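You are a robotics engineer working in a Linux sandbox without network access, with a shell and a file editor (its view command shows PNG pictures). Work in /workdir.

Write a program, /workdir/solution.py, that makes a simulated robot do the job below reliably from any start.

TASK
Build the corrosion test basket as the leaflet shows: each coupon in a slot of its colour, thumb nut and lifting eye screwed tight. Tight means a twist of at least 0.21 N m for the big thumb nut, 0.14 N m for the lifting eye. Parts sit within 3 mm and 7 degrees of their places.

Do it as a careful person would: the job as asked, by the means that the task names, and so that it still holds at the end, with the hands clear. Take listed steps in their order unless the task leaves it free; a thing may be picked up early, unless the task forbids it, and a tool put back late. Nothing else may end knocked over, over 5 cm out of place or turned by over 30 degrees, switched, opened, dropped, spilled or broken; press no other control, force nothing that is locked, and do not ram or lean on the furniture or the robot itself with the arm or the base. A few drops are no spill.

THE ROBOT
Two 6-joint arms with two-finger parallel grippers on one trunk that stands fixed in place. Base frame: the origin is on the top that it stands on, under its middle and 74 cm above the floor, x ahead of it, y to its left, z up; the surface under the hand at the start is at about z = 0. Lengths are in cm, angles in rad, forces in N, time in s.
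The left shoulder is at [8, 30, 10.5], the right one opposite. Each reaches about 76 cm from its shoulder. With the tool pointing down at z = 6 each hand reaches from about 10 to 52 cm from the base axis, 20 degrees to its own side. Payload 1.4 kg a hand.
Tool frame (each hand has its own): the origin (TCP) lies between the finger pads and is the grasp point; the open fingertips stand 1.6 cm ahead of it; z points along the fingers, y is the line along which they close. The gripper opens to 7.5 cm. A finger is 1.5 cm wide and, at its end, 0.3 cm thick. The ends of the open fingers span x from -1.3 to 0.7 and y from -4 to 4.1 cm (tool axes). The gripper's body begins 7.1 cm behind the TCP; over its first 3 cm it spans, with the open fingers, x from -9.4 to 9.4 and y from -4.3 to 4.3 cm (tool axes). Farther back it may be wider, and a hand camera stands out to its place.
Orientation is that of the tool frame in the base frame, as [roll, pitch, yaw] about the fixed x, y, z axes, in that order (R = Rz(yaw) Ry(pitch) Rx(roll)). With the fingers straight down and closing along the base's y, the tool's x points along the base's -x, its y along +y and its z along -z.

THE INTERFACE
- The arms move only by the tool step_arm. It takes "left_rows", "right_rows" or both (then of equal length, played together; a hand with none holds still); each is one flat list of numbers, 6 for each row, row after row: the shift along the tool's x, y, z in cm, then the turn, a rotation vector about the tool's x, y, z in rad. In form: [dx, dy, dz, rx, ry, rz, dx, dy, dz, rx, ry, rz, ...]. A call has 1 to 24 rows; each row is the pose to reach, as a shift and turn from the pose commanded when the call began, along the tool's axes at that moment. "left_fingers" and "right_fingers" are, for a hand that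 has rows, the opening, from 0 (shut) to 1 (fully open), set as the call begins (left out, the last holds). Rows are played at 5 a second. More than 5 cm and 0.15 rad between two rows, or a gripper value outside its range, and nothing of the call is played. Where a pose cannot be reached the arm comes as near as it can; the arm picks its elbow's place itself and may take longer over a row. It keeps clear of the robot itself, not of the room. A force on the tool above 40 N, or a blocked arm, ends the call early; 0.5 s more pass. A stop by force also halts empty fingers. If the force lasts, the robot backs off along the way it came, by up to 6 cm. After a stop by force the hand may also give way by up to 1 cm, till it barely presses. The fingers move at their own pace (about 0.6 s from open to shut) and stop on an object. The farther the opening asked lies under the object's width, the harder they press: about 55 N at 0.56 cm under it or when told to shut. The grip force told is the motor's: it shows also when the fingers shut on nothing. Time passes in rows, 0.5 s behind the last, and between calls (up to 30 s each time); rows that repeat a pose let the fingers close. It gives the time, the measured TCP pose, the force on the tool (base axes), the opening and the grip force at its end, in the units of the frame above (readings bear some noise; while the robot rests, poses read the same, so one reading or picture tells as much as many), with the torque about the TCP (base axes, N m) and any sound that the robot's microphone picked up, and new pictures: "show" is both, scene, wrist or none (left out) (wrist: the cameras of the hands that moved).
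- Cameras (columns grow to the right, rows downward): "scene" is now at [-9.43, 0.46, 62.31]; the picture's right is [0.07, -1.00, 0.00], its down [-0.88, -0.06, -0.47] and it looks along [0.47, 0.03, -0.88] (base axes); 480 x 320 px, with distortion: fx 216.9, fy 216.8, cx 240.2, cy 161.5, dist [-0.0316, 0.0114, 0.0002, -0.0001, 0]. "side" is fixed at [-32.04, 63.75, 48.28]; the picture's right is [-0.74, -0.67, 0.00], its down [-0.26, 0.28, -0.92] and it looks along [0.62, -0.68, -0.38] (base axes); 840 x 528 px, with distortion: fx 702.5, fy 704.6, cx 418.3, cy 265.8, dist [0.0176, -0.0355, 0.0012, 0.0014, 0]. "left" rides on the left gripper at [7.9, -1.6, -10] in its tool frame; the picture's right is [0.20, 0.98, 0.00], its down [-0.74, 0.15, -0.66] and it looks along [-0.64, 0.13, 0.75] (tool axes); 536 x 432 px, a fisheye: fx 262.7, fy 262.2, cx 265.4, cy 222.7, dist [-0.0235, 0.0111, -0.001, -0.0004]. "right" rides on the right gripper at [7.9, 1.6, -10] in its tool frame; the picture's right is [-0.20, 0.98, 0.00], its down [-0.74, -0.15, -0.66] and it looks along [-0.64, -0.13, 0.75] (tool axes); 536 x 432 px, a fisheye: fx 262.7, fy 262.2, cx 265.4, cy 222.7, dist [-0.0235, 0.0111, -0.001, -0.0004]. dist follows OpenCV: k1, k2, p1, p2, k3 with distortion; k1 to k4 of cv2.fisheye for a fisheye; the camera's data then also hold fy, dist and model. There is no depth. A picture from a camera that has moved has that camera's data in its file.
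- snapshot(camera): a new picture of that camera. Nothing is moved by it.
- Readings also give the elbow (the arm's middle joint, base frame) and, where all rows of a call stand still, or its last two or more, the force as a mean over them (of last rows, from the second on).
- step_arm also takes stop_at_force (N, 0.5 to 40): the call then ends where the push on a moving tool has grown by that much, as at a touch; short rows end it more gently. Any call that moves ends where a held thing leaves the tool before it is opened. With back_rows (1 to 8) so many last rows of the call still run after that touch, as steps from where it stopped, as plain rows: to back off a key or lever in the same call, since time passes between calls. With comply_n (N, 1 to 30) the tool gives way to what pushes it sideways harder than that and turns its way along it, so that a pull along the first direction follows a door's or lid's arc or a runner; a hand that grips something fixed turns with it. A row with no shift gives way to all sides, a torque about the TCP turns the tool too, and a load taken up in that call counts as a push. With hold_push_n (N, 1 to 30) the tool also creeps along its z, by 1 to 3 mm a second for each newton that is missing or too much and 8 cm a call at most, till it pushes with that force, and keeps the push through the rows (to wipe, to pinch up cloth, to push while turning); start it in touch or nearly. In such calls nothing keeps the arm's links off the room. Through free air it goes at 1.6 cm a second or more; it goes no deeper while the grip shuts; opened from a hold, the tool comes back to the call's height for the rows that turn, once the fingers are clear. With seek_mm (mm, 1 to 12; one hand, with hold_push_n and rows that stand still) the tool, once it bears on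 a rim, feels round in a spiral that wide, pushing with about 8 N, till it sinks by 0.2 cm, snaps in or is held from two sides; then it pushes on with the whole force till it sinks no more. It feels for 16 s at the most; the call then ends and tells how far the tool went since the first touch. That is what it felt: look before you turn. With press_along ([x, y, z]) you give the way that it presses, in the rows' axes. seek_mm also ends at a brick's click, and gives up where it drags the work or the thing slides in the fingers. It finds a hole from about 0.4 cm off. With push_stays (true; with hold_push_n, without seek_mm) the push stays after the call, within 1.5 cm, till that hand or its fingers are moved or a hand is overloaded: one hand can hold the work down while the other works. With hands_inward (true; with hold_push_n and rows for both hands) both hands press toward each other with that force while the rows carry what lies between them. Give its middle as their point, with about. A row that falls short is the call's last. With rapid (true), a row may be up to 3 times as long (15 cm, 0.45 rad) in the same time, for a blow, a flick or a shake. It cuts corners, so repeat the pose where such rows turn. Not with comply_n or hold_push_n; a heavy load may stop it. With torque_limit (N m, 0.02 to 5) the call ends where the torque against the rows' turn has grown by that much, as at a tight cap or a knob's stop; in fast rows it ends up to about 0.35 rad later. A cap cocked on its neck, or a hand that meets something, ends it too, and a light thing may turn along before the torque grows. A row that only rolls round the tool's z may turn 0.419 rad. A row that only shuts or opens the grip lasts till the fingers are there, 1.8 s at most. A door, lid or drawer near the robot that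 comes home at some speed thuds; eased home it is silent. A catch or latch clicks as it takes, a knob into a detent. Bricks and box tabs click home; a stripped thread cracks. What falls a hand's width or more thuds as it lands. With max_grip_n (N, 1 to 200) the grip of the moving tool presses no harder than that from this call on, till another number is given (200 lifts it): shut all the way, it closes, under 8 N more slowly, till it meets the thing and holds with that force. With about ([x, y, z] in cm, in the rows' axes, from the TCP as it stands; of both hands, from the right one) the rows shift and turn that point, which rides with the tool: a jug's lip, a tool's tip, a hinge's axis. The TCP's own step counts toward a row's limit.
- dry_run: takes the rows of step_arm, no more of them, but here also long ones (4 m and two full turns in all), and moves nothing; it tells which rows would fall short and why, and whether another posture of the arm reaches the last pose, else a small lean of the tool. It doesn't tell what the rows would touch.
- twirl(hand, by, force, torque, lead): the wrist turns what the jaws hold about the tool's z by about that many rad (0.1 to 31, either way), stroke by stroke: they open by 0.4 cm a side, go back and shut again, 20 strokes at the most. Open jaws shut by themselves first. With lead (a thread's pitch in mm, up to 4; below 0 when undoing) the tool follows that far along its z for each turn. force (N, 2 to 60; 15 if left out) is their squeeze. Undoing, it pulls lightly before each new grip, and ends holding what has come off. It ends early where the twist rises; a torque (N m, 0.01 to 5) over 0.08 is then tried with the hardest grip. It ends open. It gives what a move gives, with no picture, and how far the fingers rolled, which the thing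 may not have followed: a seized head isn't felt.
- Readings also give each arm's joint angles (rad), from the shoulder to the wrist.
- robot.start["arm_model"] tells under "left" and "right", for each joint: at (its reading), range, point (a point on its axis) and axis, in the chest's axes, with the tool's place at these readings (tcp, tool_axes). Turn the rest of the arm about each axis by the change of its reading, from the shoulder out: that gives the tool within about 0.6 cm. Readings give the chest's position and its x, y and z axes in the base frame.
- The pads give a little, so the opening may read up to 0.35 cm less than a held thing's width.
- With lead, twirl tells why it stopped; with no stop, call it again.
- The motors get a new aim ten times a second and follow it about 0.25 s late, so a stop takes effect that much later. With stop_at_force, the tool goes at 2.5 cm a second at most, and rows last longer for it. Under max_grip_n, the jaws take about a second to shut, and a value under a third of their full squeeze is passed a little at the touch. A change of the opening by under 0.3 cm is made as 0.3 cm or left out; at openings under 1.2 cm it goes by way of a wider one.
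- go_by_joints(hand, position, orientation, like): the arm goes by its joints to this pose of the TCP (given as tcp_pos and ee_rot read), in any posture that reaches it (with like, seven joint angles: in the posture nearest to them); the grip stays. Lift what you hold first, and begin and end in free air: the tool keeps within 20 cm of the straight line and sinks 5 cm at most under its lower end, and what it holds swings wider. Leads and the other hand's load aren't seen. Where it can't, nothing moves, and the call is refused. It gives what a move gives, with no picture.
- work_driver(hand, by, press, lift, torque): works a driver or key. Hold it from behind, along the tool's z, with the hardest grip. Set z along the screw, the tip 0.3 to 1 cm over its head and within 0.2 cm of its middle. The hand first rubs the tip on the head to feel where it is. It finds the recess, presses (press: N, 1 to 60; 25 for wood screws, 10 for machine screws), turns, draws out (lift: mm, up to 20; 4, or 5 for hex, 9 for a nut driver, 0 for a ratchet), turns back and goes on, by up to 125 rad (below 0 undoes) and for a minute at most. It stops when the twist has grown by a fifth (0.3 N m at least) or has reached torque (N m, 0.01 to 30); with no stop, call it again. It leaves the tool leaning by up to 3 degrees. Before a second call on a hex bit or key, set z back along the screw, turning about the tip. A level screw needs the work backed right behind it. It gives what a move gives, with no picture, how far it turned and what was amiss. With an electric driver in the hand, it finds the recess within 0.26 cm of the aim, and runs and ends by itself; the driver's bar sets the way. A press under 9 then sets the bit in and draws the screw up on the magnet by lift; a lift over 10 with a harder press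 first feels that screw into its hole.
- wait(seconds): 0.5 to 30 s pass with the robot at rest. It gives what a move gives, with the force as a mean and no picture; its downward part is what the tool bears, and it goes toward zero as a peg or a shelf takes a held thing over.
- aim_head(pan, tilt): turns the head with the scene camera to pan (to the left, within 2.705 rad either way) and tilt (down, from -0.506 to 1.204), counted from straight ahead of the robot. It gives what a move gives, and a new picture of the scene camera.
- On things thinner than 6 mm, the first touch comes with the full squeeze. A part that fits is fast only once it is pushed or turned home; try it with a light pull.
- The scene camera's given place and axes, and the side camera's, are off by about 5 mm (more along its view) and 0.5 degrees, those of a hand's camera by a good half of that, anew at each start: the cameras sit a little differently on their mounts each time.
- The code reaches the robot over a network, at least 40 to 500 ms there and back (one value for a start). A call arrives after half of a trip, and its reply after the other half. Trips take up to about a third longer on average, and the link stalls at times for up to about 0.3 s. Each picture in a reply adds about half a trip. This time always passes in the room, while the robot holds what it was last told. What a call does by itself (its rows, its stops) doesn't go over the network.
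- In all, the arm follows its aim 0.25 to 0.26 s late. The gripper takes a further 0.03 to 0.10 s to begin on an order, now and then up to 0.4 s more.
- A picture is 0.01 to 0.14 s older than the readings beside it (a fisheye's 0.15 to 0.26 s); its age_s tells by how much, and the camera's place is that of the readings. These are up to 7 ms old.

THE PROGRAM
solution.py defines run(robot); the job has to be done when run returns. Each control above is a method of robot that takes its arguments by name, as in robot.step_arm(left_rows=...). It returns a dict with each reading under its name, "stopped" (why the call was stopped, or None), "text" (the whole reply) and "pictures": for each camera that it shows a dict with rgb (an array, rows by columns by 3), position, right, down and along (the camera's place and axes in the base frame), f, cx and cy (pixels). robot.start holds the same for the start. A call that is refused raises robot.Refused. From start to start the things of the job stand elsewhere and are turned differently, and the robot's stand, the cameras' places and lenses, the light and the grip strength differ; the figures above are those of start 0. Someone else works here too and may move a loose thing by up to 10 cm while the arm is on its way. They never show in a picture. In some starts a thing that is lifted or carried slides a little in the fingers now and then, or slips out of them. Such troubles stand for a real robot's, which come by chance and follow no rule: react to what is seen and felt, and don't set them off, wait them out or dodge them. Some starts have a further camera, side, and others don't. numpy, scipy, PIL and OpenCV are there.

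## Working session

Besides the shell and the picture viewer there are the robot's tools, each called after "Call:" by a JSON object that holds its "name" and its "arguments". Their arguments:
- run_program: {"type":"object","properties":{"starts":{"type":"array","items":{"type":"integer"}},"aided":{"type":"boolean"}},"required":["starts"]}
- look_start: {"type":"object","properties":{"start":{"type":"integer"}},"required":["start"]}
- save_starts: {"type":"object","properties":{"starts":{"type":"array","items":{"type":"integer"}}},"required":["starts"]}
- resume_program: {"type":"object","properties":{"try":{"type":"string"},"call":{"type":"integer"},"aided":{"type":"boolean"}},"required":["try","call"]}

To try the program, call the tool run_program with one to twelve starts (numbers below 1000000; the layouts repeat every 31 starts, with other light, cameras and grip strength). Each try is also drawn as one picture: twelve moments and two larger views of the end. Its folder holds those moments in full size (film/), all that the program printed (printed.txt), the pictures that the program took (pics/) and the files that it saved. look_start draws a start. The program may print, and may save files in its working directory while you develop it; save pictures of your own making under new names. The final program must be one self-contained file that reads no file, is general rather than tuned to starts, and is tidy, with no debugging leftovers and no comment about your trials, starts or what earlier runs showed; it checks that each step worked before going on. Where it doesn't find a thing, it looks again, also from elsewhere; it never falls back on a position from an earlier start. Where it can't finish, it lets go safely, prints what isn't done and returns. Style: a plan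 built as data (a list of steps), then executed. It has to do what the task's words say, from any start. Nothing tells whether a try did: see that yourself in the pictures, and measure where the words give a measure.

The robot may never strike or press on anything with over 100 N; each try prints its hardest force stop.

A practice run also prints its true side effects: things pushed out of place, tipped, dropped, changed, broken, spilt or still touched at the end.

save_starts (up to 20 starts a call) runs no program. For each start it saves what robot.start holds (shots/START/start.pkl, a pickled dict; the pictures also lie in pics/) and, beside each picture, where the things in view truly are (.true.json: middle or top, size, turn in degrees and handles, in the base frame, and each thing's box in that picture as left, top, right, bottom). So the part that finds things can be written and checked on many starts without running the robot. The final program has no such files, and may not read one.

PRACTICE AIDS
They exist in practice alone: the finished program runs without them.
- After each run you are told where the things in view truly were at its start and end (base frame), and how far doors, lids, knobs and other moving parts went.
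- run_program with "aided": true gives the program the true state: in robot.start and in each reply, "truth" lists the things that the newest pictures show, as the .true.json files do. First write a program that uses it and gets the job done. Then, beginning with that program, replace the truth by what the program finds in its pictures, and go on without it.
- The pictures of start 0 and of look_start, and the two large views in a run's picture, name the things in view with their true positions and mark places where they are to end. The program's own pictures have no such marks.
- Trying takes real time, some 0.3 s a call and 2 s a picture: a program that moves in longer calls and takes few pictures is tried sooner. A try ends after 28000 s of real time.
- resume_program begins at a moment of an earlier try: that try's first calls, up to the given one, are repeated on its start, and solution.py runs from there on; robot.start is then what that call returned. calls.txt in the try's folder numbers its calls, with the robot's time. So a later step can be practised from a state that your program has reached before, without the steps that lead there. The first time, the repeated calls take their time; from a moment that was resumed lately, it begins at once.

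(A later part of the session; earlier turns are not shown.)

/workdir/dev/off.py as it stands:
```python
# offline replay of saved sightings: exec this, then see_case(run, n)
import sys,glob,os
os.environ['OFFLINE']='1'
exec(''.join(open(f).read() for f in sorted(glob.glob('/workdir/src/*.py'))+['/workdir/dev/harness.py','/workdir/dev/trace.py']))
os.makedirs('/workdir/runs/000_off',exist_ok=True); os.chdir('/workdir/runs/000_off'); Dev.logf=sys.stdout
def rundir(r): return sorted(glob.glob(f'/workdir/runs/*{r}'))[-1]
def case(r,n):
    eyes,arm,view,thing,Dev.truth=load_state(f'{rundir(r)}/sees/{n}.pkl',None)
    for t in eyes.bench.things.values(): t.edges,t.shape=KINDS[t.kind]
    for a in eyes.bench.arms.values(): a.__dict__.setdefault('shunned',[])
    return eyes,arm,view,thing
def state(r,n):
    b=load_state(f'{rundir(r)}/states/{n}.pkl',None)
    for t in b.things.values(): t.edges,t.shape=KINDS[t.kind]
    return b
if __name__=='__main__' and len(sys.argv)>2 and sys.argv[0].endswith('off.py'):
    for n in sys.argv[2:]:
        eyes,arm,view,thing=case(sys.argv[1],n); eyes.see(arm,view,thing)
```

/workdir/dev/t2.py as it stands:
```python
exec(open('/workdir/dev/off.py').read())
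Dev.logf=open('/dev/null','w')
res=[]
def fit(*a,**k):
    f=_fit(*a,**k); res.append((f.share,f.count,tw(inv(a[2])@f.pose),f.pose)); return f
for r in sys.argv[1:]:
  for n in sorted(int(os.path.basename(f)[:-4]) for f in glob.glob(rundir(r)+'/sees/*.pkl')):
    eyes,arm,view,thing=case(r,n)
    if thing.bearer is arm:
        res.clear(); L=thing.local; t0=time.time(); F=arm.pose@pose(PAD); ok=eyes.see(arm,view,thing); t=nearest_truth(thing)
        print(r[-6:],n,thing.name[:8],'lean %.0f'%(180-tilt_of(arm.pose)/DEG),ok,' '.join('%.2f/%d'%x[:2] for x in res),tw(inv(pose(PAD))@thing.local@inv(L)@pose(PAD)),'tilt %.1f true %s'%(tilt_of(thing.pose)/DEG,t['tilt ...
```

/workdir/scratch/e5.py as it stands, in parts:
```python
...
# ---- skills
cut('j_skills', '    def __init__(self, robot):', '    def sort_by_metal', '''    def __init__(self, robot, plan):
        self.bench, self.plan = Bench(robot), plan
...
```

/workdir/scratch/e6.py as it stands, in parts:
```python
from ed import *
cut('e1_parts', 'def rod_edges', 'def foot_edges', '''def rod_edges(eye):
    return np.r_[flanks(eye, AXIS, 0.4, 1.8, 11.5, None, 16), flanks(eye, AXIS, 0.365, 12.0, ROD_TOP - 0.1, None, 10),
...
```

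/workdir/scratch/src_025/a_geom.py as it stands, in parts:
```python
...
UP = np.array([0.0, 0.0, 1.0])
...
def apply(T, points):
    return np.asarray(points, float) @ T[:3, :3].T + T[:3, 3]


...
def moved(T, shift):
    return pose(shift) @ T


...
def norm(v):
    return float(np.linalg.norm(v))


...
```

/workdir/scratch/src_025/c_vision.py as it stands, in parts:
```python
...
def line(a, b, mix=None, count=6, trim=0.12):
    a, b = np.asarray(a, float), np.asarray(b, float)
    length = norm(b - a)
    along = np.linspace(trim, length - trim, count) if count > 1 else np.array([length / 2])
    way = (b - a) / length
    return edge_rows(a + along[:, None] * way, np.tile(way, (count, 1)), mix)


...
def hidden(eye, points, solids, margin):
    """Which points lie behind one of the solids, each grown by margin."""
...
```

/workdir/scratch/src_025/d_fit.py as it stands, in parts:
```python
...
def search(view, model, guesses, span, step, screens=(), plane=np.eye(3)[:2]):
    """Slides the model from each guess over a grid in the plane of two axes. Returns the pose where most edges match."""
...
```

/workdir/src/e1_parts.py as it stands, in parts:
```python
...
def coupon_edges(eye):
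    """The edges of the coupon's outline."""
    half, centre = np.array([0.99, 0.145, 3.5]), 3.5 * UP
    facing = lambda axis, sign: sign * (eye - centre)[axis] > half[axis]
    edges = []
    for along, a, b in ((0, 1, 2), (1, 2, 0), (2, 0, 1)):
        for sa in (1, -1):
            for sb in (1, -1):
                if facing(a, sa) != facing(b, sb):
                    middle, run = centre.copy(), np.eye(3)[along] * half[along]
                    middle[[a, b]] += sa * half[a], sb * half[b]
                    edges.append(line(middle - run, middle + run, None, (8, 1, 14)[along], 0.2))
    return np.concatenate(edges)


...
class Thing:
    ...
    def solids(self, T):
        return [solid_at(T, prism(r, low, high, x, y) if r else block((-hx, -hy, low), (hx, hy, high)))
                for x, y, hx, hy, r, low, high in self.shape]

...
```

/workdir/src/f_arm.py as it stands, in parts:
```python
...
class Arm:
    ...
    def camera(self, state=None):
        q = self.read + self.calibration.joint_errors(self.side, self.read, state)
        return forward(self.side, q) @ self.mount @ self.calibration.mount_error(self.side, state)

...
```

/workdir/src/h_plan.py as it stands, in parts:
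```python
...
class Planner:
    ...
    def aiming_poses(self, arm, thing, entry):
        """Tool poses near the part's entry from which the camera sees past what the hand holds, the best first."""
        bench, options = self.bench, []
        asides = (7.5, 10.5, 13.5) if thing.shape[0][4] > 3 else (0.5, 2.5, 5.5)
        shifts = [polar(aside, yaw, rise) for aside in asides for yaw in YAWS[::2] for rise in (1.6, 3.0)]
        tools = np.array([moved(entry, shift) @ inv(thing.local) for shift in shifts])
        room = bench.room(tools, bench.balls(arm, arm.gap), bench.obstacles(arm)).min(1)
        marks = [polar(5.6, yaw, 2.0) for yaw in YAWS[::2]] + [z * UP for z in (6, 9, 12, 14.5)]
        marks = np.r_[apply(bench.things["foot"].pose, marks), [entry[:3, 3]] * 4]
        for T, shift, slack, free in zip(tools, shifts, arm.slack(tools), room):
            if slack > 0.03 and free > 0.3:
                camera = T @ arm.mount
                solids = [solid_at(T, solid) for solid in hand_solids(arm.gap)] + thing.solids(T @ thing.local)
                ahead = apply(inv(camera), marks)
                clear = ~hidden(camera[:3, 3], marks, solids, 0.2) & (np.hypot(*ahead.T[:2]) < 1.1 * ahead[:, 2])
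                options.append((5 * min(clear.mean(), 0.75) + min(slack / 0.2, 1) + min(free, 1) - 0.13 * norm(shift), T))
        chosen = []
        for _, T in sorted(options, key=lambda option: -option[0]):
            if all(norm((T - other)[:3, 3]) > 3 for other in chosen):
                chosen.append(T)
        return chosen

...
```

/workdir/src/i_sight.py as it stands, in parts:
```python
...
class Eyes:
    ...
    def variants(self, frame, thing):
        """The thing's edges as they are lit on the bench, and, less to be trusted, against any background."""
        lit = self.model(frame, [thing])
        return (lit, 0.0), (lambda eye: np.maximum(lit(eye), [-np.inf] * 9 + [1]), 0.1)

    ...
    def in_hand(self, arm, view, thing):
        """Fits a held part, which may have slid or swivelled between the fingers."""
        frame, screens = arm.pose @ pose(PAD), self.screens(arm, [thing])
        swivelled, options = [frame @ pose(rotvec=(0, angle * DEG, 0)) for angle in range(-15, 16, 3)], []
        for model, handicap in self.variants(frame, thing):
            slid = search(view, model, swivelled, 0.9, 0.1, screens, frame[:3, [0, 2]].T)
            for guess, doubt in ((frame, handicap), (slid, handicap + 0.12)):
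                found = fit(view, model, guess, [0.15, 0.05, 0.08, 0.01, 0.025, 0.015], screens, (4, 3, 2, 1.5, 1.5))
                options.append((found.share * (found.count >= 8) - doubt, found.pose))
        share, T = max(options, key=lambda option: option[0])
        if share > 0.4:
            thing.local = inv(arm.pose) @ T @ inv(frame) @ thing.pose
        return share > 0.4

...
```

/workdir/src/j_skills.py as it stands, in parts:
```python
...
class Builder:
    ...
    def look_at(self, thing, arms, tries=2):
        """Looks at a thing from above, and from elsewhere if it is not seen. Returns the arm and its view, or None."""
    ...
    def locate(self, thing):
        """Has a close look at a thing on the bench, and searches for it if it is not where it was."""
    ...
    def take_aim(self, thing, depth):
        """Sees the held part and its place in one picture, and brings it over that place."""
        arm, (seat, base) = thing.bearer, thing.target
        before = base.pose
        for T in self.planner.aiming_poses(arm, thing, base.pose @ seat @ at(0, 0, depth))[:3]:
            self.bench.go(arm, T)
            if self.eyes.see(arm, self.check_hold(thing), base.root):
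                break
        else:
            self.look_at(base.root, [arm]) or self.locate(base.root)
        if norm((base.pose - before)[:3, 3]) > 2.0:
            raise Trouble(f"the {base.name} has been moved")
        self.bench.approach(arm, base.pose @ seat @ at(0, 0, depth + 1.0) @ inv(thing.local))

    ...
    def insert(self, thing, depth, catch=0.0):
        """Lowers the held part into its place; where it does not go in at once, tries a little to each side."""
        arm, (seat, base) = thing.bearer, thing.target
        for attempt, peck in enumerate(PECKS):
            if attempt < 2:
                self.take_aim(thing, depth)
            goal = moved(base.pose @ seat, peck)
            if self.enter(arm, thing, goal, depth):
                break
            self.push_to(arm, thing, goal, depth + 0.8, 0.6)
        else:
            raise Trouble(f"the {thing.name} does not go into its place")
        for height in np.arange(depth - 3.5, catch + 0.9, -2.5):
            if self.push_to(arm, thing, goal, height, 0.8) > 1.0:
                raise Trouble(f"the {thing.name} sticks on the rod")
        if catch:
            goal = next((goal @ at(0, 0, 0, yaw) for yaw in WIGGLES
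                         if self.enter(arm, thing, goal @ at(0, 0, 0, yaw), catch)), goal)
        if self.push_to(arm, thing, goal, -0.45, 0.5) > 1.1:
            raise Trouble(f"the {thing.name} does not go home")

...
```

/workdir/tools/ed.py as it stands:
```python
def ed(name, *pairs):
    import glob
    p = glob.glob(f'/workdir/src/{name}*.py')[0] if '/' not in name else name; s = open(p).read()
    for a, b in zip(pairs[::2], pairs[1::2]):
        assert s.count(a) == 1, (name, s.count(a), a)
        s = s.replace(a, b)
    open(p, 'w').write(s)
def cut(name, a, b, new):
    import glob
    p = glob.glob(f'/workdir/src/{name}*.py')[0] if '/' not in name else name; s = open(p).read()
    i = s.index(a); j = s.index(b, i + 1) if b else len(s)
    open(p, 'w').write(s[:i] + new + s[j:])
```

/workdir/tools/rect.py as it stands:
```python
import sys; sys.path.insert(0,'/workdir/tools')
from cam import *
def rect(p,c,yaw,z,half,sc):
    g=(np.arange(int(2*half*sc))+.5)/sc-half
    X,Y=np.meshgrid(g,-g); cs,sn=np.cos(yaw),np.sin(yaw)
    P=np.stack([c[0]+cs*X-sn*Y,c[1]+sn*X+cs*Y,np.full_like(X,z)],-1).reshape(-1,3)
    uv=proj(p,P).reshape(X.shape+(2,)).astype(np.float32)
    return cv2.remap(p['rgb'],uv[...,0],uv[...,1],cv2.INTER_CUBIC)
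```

View /workdir/scratch/a.png

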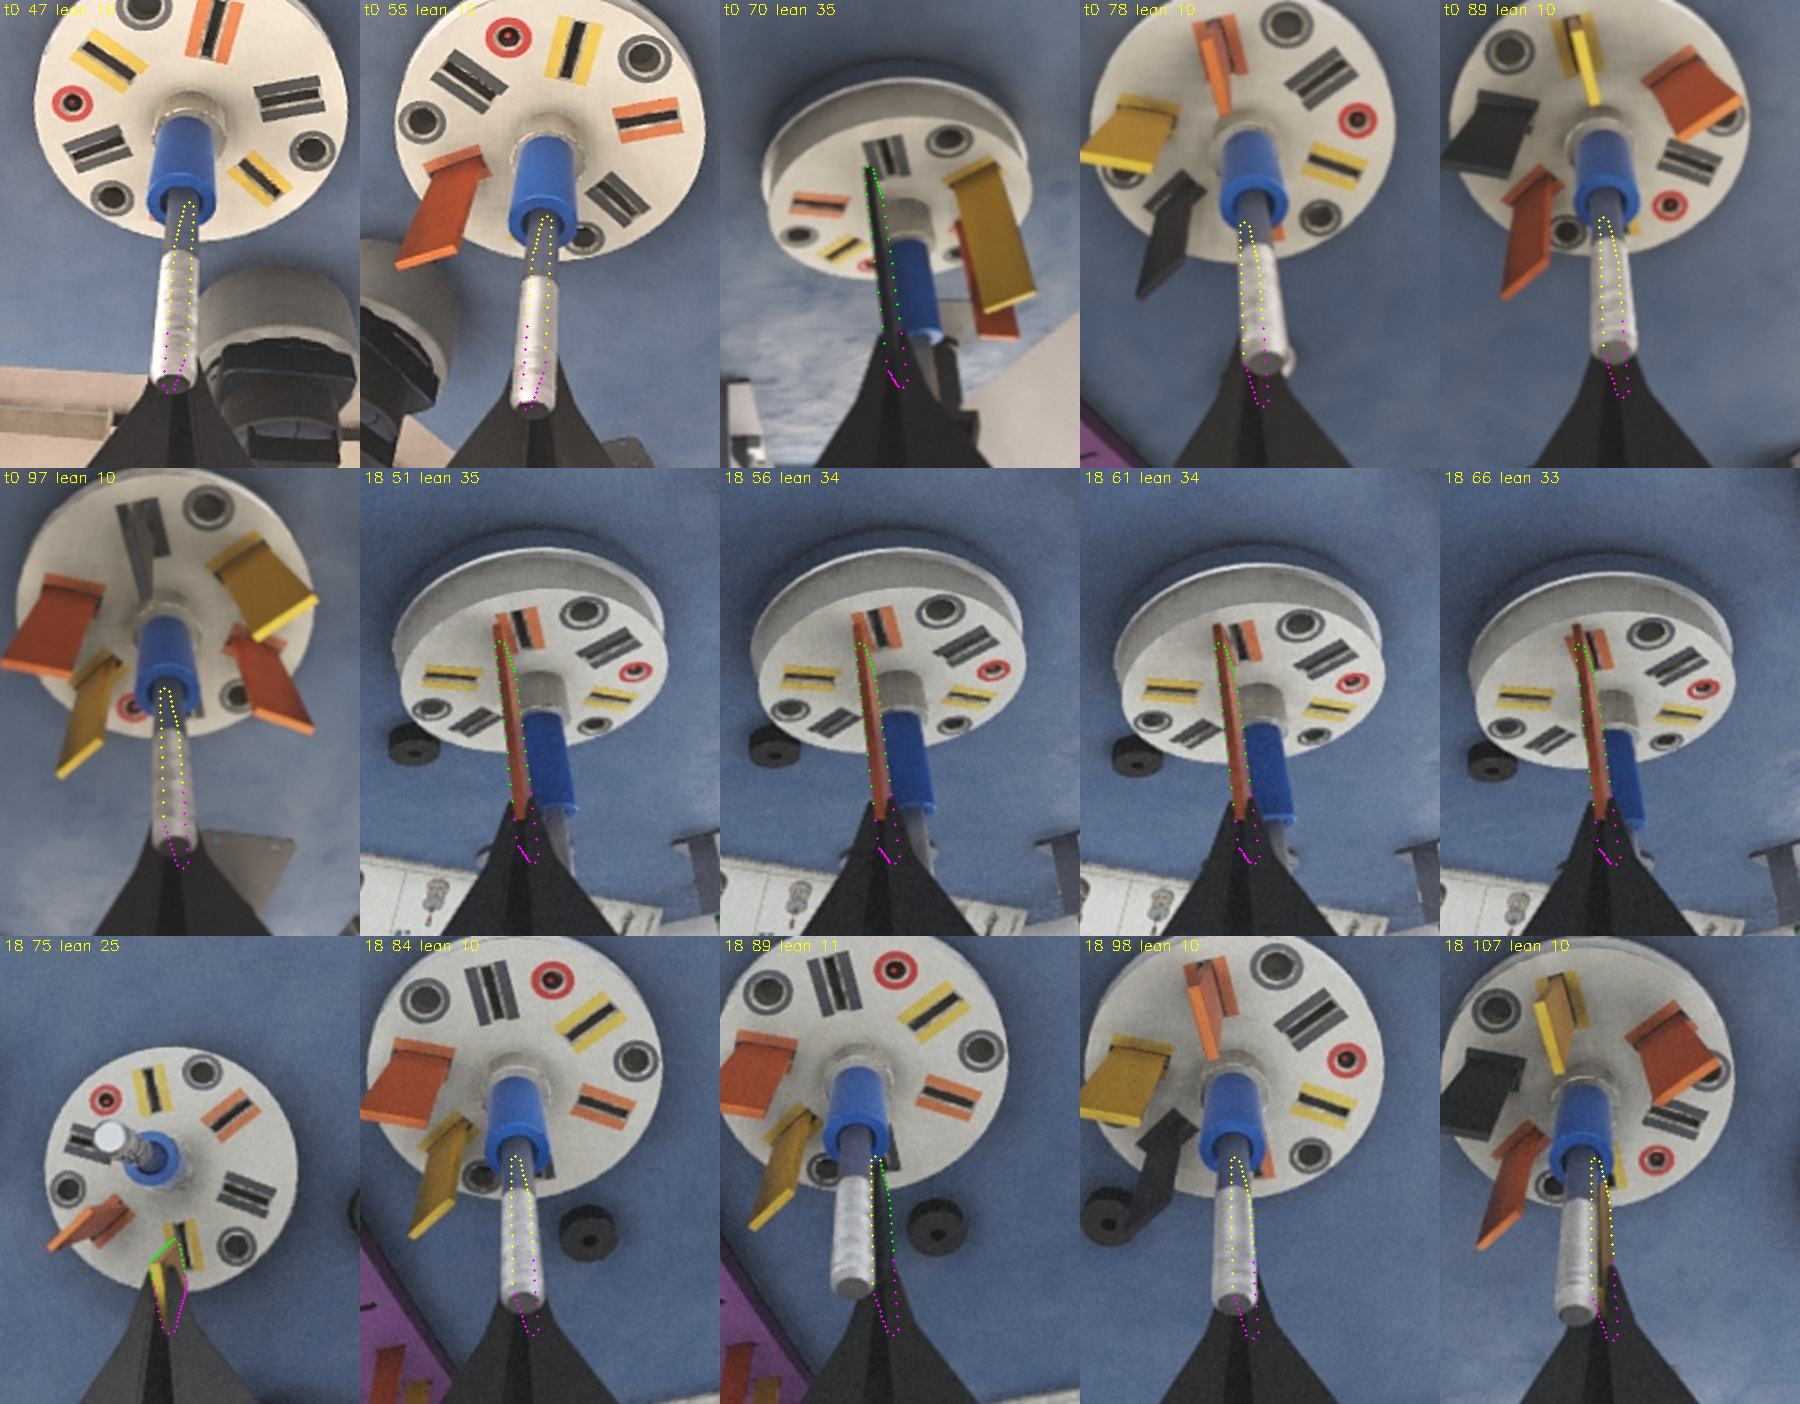

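```bash
cd /workdir; cat > scratch/e7.py <<'EOF'
from ed import *
ed('e1_parts', 'edges.append(line(middle - run, middle + run, None, (8, 1, 14)[along], 0.2))', 'edges.append(line(middle - run, middle + run, None, (8, 6, 14)[along], (0.2, 0.1, 0.2)[along]))')
ed('i_sight', '''        for model, handicap in self.variants(frame, thing):
            slid = search(view, model, swivelled, 0.9, 0.1, screens, frame[:3, [0, 2]].T)
            for guess, doubt in ((frame, handicap), (slid, handicap + 0.12)):
''', '''        sunk = [moved(frame, -depth * UP) for depth in np.arange(-0.2, 1.45, 0.05)]
        for model, handicap in self.variants(frame, thing):
            slid = search(view, model, swivelled, 0.9, 0.1, screens, frame[:3, [0, 2]].T)
            for guess, doubt in ((frame, 0.0), (search(view, model, sunk, 0.0, 1.0, screens), 0.05), (slid, 0.15)):
''', 'found.share * (found.count >= 8) - doubt, found.pose', 'found.share * (found.count >= 8) - doubt - handicap, found.pose')
ed('h_plan', '''        asides = (7.5, 10.5, 13.5) if thing.shape[0][4] > 3 else (0.5, 2.5, 5.5)
''', '''        asides = (7.5, 10.5, 13.5) if thing.shape[0][4] > 3 else (0.5, 2.5, 4.0, 5.5)
        standing = [solid for other in bench.things.values() if not other.held for solid in other.solids(other.pose)]
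''', '''                options.append((5 * min(clear.mean(), 0.75) + min(slack / 0.2, 1) + min(free, 1) - 0.13 * norm(shift), T))
''', '''                merit = 5 * min(clear.mean(), 0.75) + min(slack / 0.2, 1) + min(free, 1) - 0.13 * norm(shift)
                if thing.kind in ("coupon", "guard"):
                    ends = apply(T @ thing.local, np.outer([-1.5, -0.7, 0, 1, 2.5], UP))
                    merit -= hidden(camera[:3, 3], ends, standing, 0.4).mean()
                    merit -= hidden(camera[:3, 3], 3 * ends[:3] - 2 * camera[:3, 3], standing, 0.4).mean()
                options.append((merit, T))
''', '''        """Tool poses near the part's entry from which the camera sees past what the hand holds, the best first."""''',
'''        """Tool poses near the part's entry from which the camera sees past what the hand holds, the best first.

        The end of a slender part should show against the bare bench."""''')
ed('j_skills', 'goal, -0.45, 0.5) > 1.1:', 'goal, -0.45, 0.5) > (1.1 if catch else 1.5):')
ed('j_skills', '''            self.look_at(base.root, [arm]) or self.locate(base.root)
''', '''            if not self.look_at(base.root, [arm]):
                self.locate(base.root)
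''')
ed('/workdir/dev/t2.py', "if thing.bearer is arm:", "if thing.bearer is arm and thing.kind in os.environ.get('K',thing.kind):")
EOF
PYTHONPATH=tools python3 scratch/e7.py; K="coupon guard" python3 dev/t2.py 025_start18 025_start0 025_start25 025_start2 | grep -v "0.00/0 0.00/0 0.00/0 0.00/0 0.00/0" | sed -E 's/ +/ /g' | cut -c1-190
```

```text
tart18 51 coupon 1 lean 35 True 0.63/22 0.73/30 0.94/34 0.63/22 0.73/30 0.94/34 [-0.01 -0.05 0.87 -0.65 8.29 0.31] tilt 8.5 true 3 0.2s
tart18 56 coupon 1 lean 34 True 0.66/23 0.92/36 0.76/29 0.66/23 0.92/36 0.76/29 [0.54 0.01 0.67 0.08 0.56 0.01] tilt 1.2 true 3 0.2s
tart18 61 coupon 1 lean 34 True 0.66/23 0.85/33 0.86/32 0.66/23 0.85/33 0.86/32 [ 0.54 -0. 0.79 -0.04 0.31 -0.09] tilt 1.9 true 4 0.2s
tart18 66 coupon 1 lean 33 True 0.84/31 0.92/36 0.92/36 0.84/31 0.92/36 0.92/36 [ 0.56 -0.01 0.8 0.04 0.34 0.08] tilt 2.2 true 4 0.2s
tart18 75 coupon 2 lean 25 True 0.80/24 0.73/22 0.67/16 0.80/24 0.73/22 0.67/16 [-0.06 0.01 -0.01 -0.57 0.74 -0.38] tilt 0.5 true 1 0.2s
tart18 89 coupon 3 lean 11 True 0.86/12 0.86/12 0.87/13 0.86/12 0.86/12 0.87/13 [-0.02 0.02 0. -0.07 -0.12 0.11] tilt 1.0 true 2 0.2s
tart18 115 coupon 6 lean 6 False 0.75/6 0.56/5 0.30/3 0.75/6 0.56/5 0.30/3 [-0. 0. -0. 0. 0. 0.] tilt 0.8 true 0 0.2s
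tart18 123 guard ro lean 1 True 0.72/18 0.66/19 0.50/11 0.64/16 0.66/19 0.68/17 [ 0.07 0.02 0.02 0.04 0.03 -0.01] tilt 0.6 true 1 0.2s
tart18 132 guard ro lean 11 True 0.93/25 0.93/25 0.89/24 0.93/25 0.93/25 0.93/25 [-0.04 0. -0.02 -0.25 -0.01 0.1 ] tilt 0.5 true 1 0.2s
tart18 140 guard ro lean 20 True 0.68/19 0.53/17 0.50/11 0.68/19 0.59/19 0.57/16 [ 0.07 0.02 0.04 0.08 0.8 -0.07] tilt 0.5 true 1 0.2s
start0 70 coupon 3 lean 35 True 0.86/32 0.60/25 0.92/33 0.86/32 0.60/25 0.92/33 [ 0.01 0.01 0.01 0.22 -0.15 0.11] tilt 0.5 true 1 0.2s
start0 105 guard ro lean 20 True 0.66/19 0.59/20 0.44/11 0.61/17 0.59/20 0.75/21 [ 0.07 0.02 0.02 0.02 0.32 -0.02] tilt 0.2 true 0 0.2s
start0 113 guard ro lean 11 True 0.65/17 0.62/18 0.85/22 0.65/17 0.62/18 0.73/19 [ 0.05 -0. -0.15 -0.34 -1.2 0.12] tilt 2.1 true 1 0.2s
start0 121 guard ro lean 10 True 0.81/21 0.81/21 0.65/17 0.81/21 0.81/21 0.65/17 [ 0.11 0.01 0.03 0.21 -0.08 -0.08] tilt 0.6 true 0 0.2s
tart25 54 coupon 2 lean 15 True 1.00/25 1.00/25 0.87/26 1.00/25 1.00/25 0.87/26 [-0.07 -0. -0. -0.28 -0.21 0.27] tilt 0.7 true 0 0.2s
tart25 77 coupon 4 lean 5 True 0.91/31 0.56/20 0.91/31 0.91/31 0.56/20 0.91/31 [-0.01 -0.01 0. 0.26 0.17 0.25] tilt 0.6 true 1 0.2s
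tart25 86 coupon 5 lean 9 True 0.86/12 1.00/13 0.87/13 0.86/12 1.00/13 0.87/13 [ 0.02 0. 0.15 0.16 0.15 -0.06] tilt 0.8 true 1 0.2s
tart25 108 guard ro lean 20 True 0.50/14 0.44/15 0.71/20 0.50/14 0.44/15 0.64/18 [ 0.34 0. -0.5 -0.15 -3.64 0.12] tilt 3.8 true 1 0.2s
tart25 116 guard ro lean 0 True 0.80/20 0.88/22 0.83/20 0.80/20 0.88/22 0.83/20 [-0.04 0. -0.04 0.44 -0.15 -0. ] tilt 0.7 true 1 0.2s
tart25 124 guard ro lean 20 True 0.86/24 0.86/24 0.86/24 0.86/24 0.89/24 0.89/24 [-0.04 -0.01 -0. 0.18 -0.97 -0.15] tilt 1.0 true 1 0.2s
start2 49 coupon 1 lean 9 True 0.93/14 0.93/14 0.65/13 0.93/14 0.93/14 0.65/13 [-0. -0.01 -0. 0.07 0.04 -0.31] tilt 1.0 true 1 0.2s
start2 113 guard ro lean 20 True 0.79/22 0.62/21 0.63/17 0.75/21 0.58/18 0.71/20 [-0.09 0.01 -0.01 -0.14 0.11 0.12] tilt 0.5 true 0 0.2s
start2 122 guard ro lean 10 True 0.64/18 0.61/17 0.64/18 0.68/19 0.78/21 0.78/21 [-0.04 0. -0.01 0.02 1.22 -0.01] tilt 1.0 true 1 0.2s
```

```bash
cd /workdir && ls && wc -l src/* && cat tools/build.sh && cat dev/r1.py
```

```text
dev
pics
runs
scratch
shots
solution.py
src
start0
tools
    79 src/a_geom.py
    78 src/b_kin.py
   162 src/c_vision.py
    65 src/d_fit.py
   227 src/e1_parts.py
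   114 src/e2_survey.py
   201 src/f_arm.py
   169 src/g_bench.py
   279 src/h_plan.py
   192 src/i_sight.py
   373 src/j_skills.py
    45 src/k_job.py
  1984 total
#!/bin/bash
# build.sh [dev files...]
cd /workdir; cat src/*.py > solution.py
if [ $# -gt 0 ]; then cat dev/harness.py "$@" >> solution.py; fi
python3 -c "import ast;ast.parse(open('/workdir/solution.py').read())"
def evaluate(robot):
    robot.snapshot(camera='scene')
    if not Dev.truth: return 'no truth'
    F = true_pose('foot'); out = []
    def rel(t): return apply(inv(F), [*t['centre'][:2], t['foot_top_z'][0]])
    for n, z in (('carrier', 1.5), ('sleeve', 5.1), ('keeper', 9.1), ('washer', 11.5), ('nut', 12.0), ('eye', 13.6)):
        t = Dev.truth[TRUE_NAMES[n]][0]; d = rel(t) - [0, 0, z]
        if norm(d) > .2 or t['tilt'] > 3: out.append(f"{n} off {d} tilt {t['tilt']}")
    for n in ('copper coupon', 'brass coupon', 'steel coupon', 'guard rod'):
        for t in Dev.truth[n]:
            p = rel(t); a = np.arctan2(p[1], p[0]) / DEG % 360
            if abs(norm(p[:2]) - (4.6 if n[0] == 'g' else 3.6)) > .3 or abs(p[2] - 1.9) > .15 or t['tilt'] > 5: out.append(f"{n} at {p} tilt {t['tilt']}")
            log(n, p, round(a), t['tilt'])
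    return '; '.join(out) or 'ALL IN PLACE'
def go_on(robot, b, first):
    try:
        for step in PLAN[first:]:
            save_state(b, f'{PLAN.index(step)} {step.action} {step.part}')
            b.perform(step)
        b.perform(CLEAR_HANDS); save_state(b, 'end')
        e = evaluate(robot); log('EVAL', e); print(e)
    except Exception as e: log(traceback.format_exc()); print('FAIL', step.action, step.part, repr(e))
    print('t', Dev.t, 'calls', Dev.calls)
def run(robot):
    robot = Wrapped(robot); go_on(robot, Builder(robot, PLAN), 0)
```

```bash
cd /workdir && cat src/k_job.py
```

```text
# ---------------------------------------------------------------- the plan

class Step:
    """One thing to do. seat is the part's place on the part that it goes on.

    It meets its guide at depth above the seat, and a pin or the rods' tips at catch above it."""

    def __init__(self, action, part, on=None, seat=None, depth=0.0, catch=0.0, torque=None):
        self.action, self.part, self.on, self.seat = action, part, on, seat
        self.depth, self.catch, self.torque = depth, catch, torque


PLAN = [
    Step("calibrate", "cameras"),
    Step("find", "parts"),
    Step("stand", "foot"),
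    Step("fit", "carrier", "foot", at(0, 0, 1.5), depth=13.3, catch=1.5),
    Step("fit", "sleeve", "foot", at(0, 0, 5.1), depth=9.7),
    *[Step("fit", f"coupon {i + 1}", "carrier", at(*polar(SLOT_RADIUS, i * PI / 3, 0.4), i * PI / 3), depth=1.4)
      for i in range(6)],
    *[Step("fit", f"guard rod {i + 1}", "carrier", at(*polar(HOLE_RADIUS, angle, 0.4)), depth=1.4)
      for i, angle in enumerate(HOLE_ANGLES)],
    Step("fit", "keeper", "foot", at(0, 0, 9.1), depth=5.7, catch=0.9),
    Step("fit", "washer", "foot", at(0, 0, 11.5), depth=3.3),
    Step("fit", "nut", "foot", at(0, 0, 12.85), depth=1.95),
    Step("screw", "nut", "foot", at(0, 0, 12.0), depth=0.85, torque=0.21),
    Step("fit", "eye", "foot", at(0, 0, 14.1), depth=0.7),
    Step("screw", "eye", "foot", at(0, 0, 13.6), depth=0.5, torque=0.14),
]
CLEAR_HANDS = Step("finish", "hands")


def run(robot):
    builder, to_do = Builder(robot, PLAN), list(PLAN)
    try:
        while to_do:
            builder.perform(to_do[0])
            del to_do[0]
        print("The basket is built, with the thumb nut and the lifting eye tight.")
    except Trouble as trouble:
        print(f"Stopped: {trouble}. Not done: " + ", ".join(f"{step.action} {step.part}" for step in to_do) + ".")
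    try:
        builder.perform(CLEAR_HANDS)
    except Trouble as trouble:
        print(f"The hands are not clear: {trouble}.")
```

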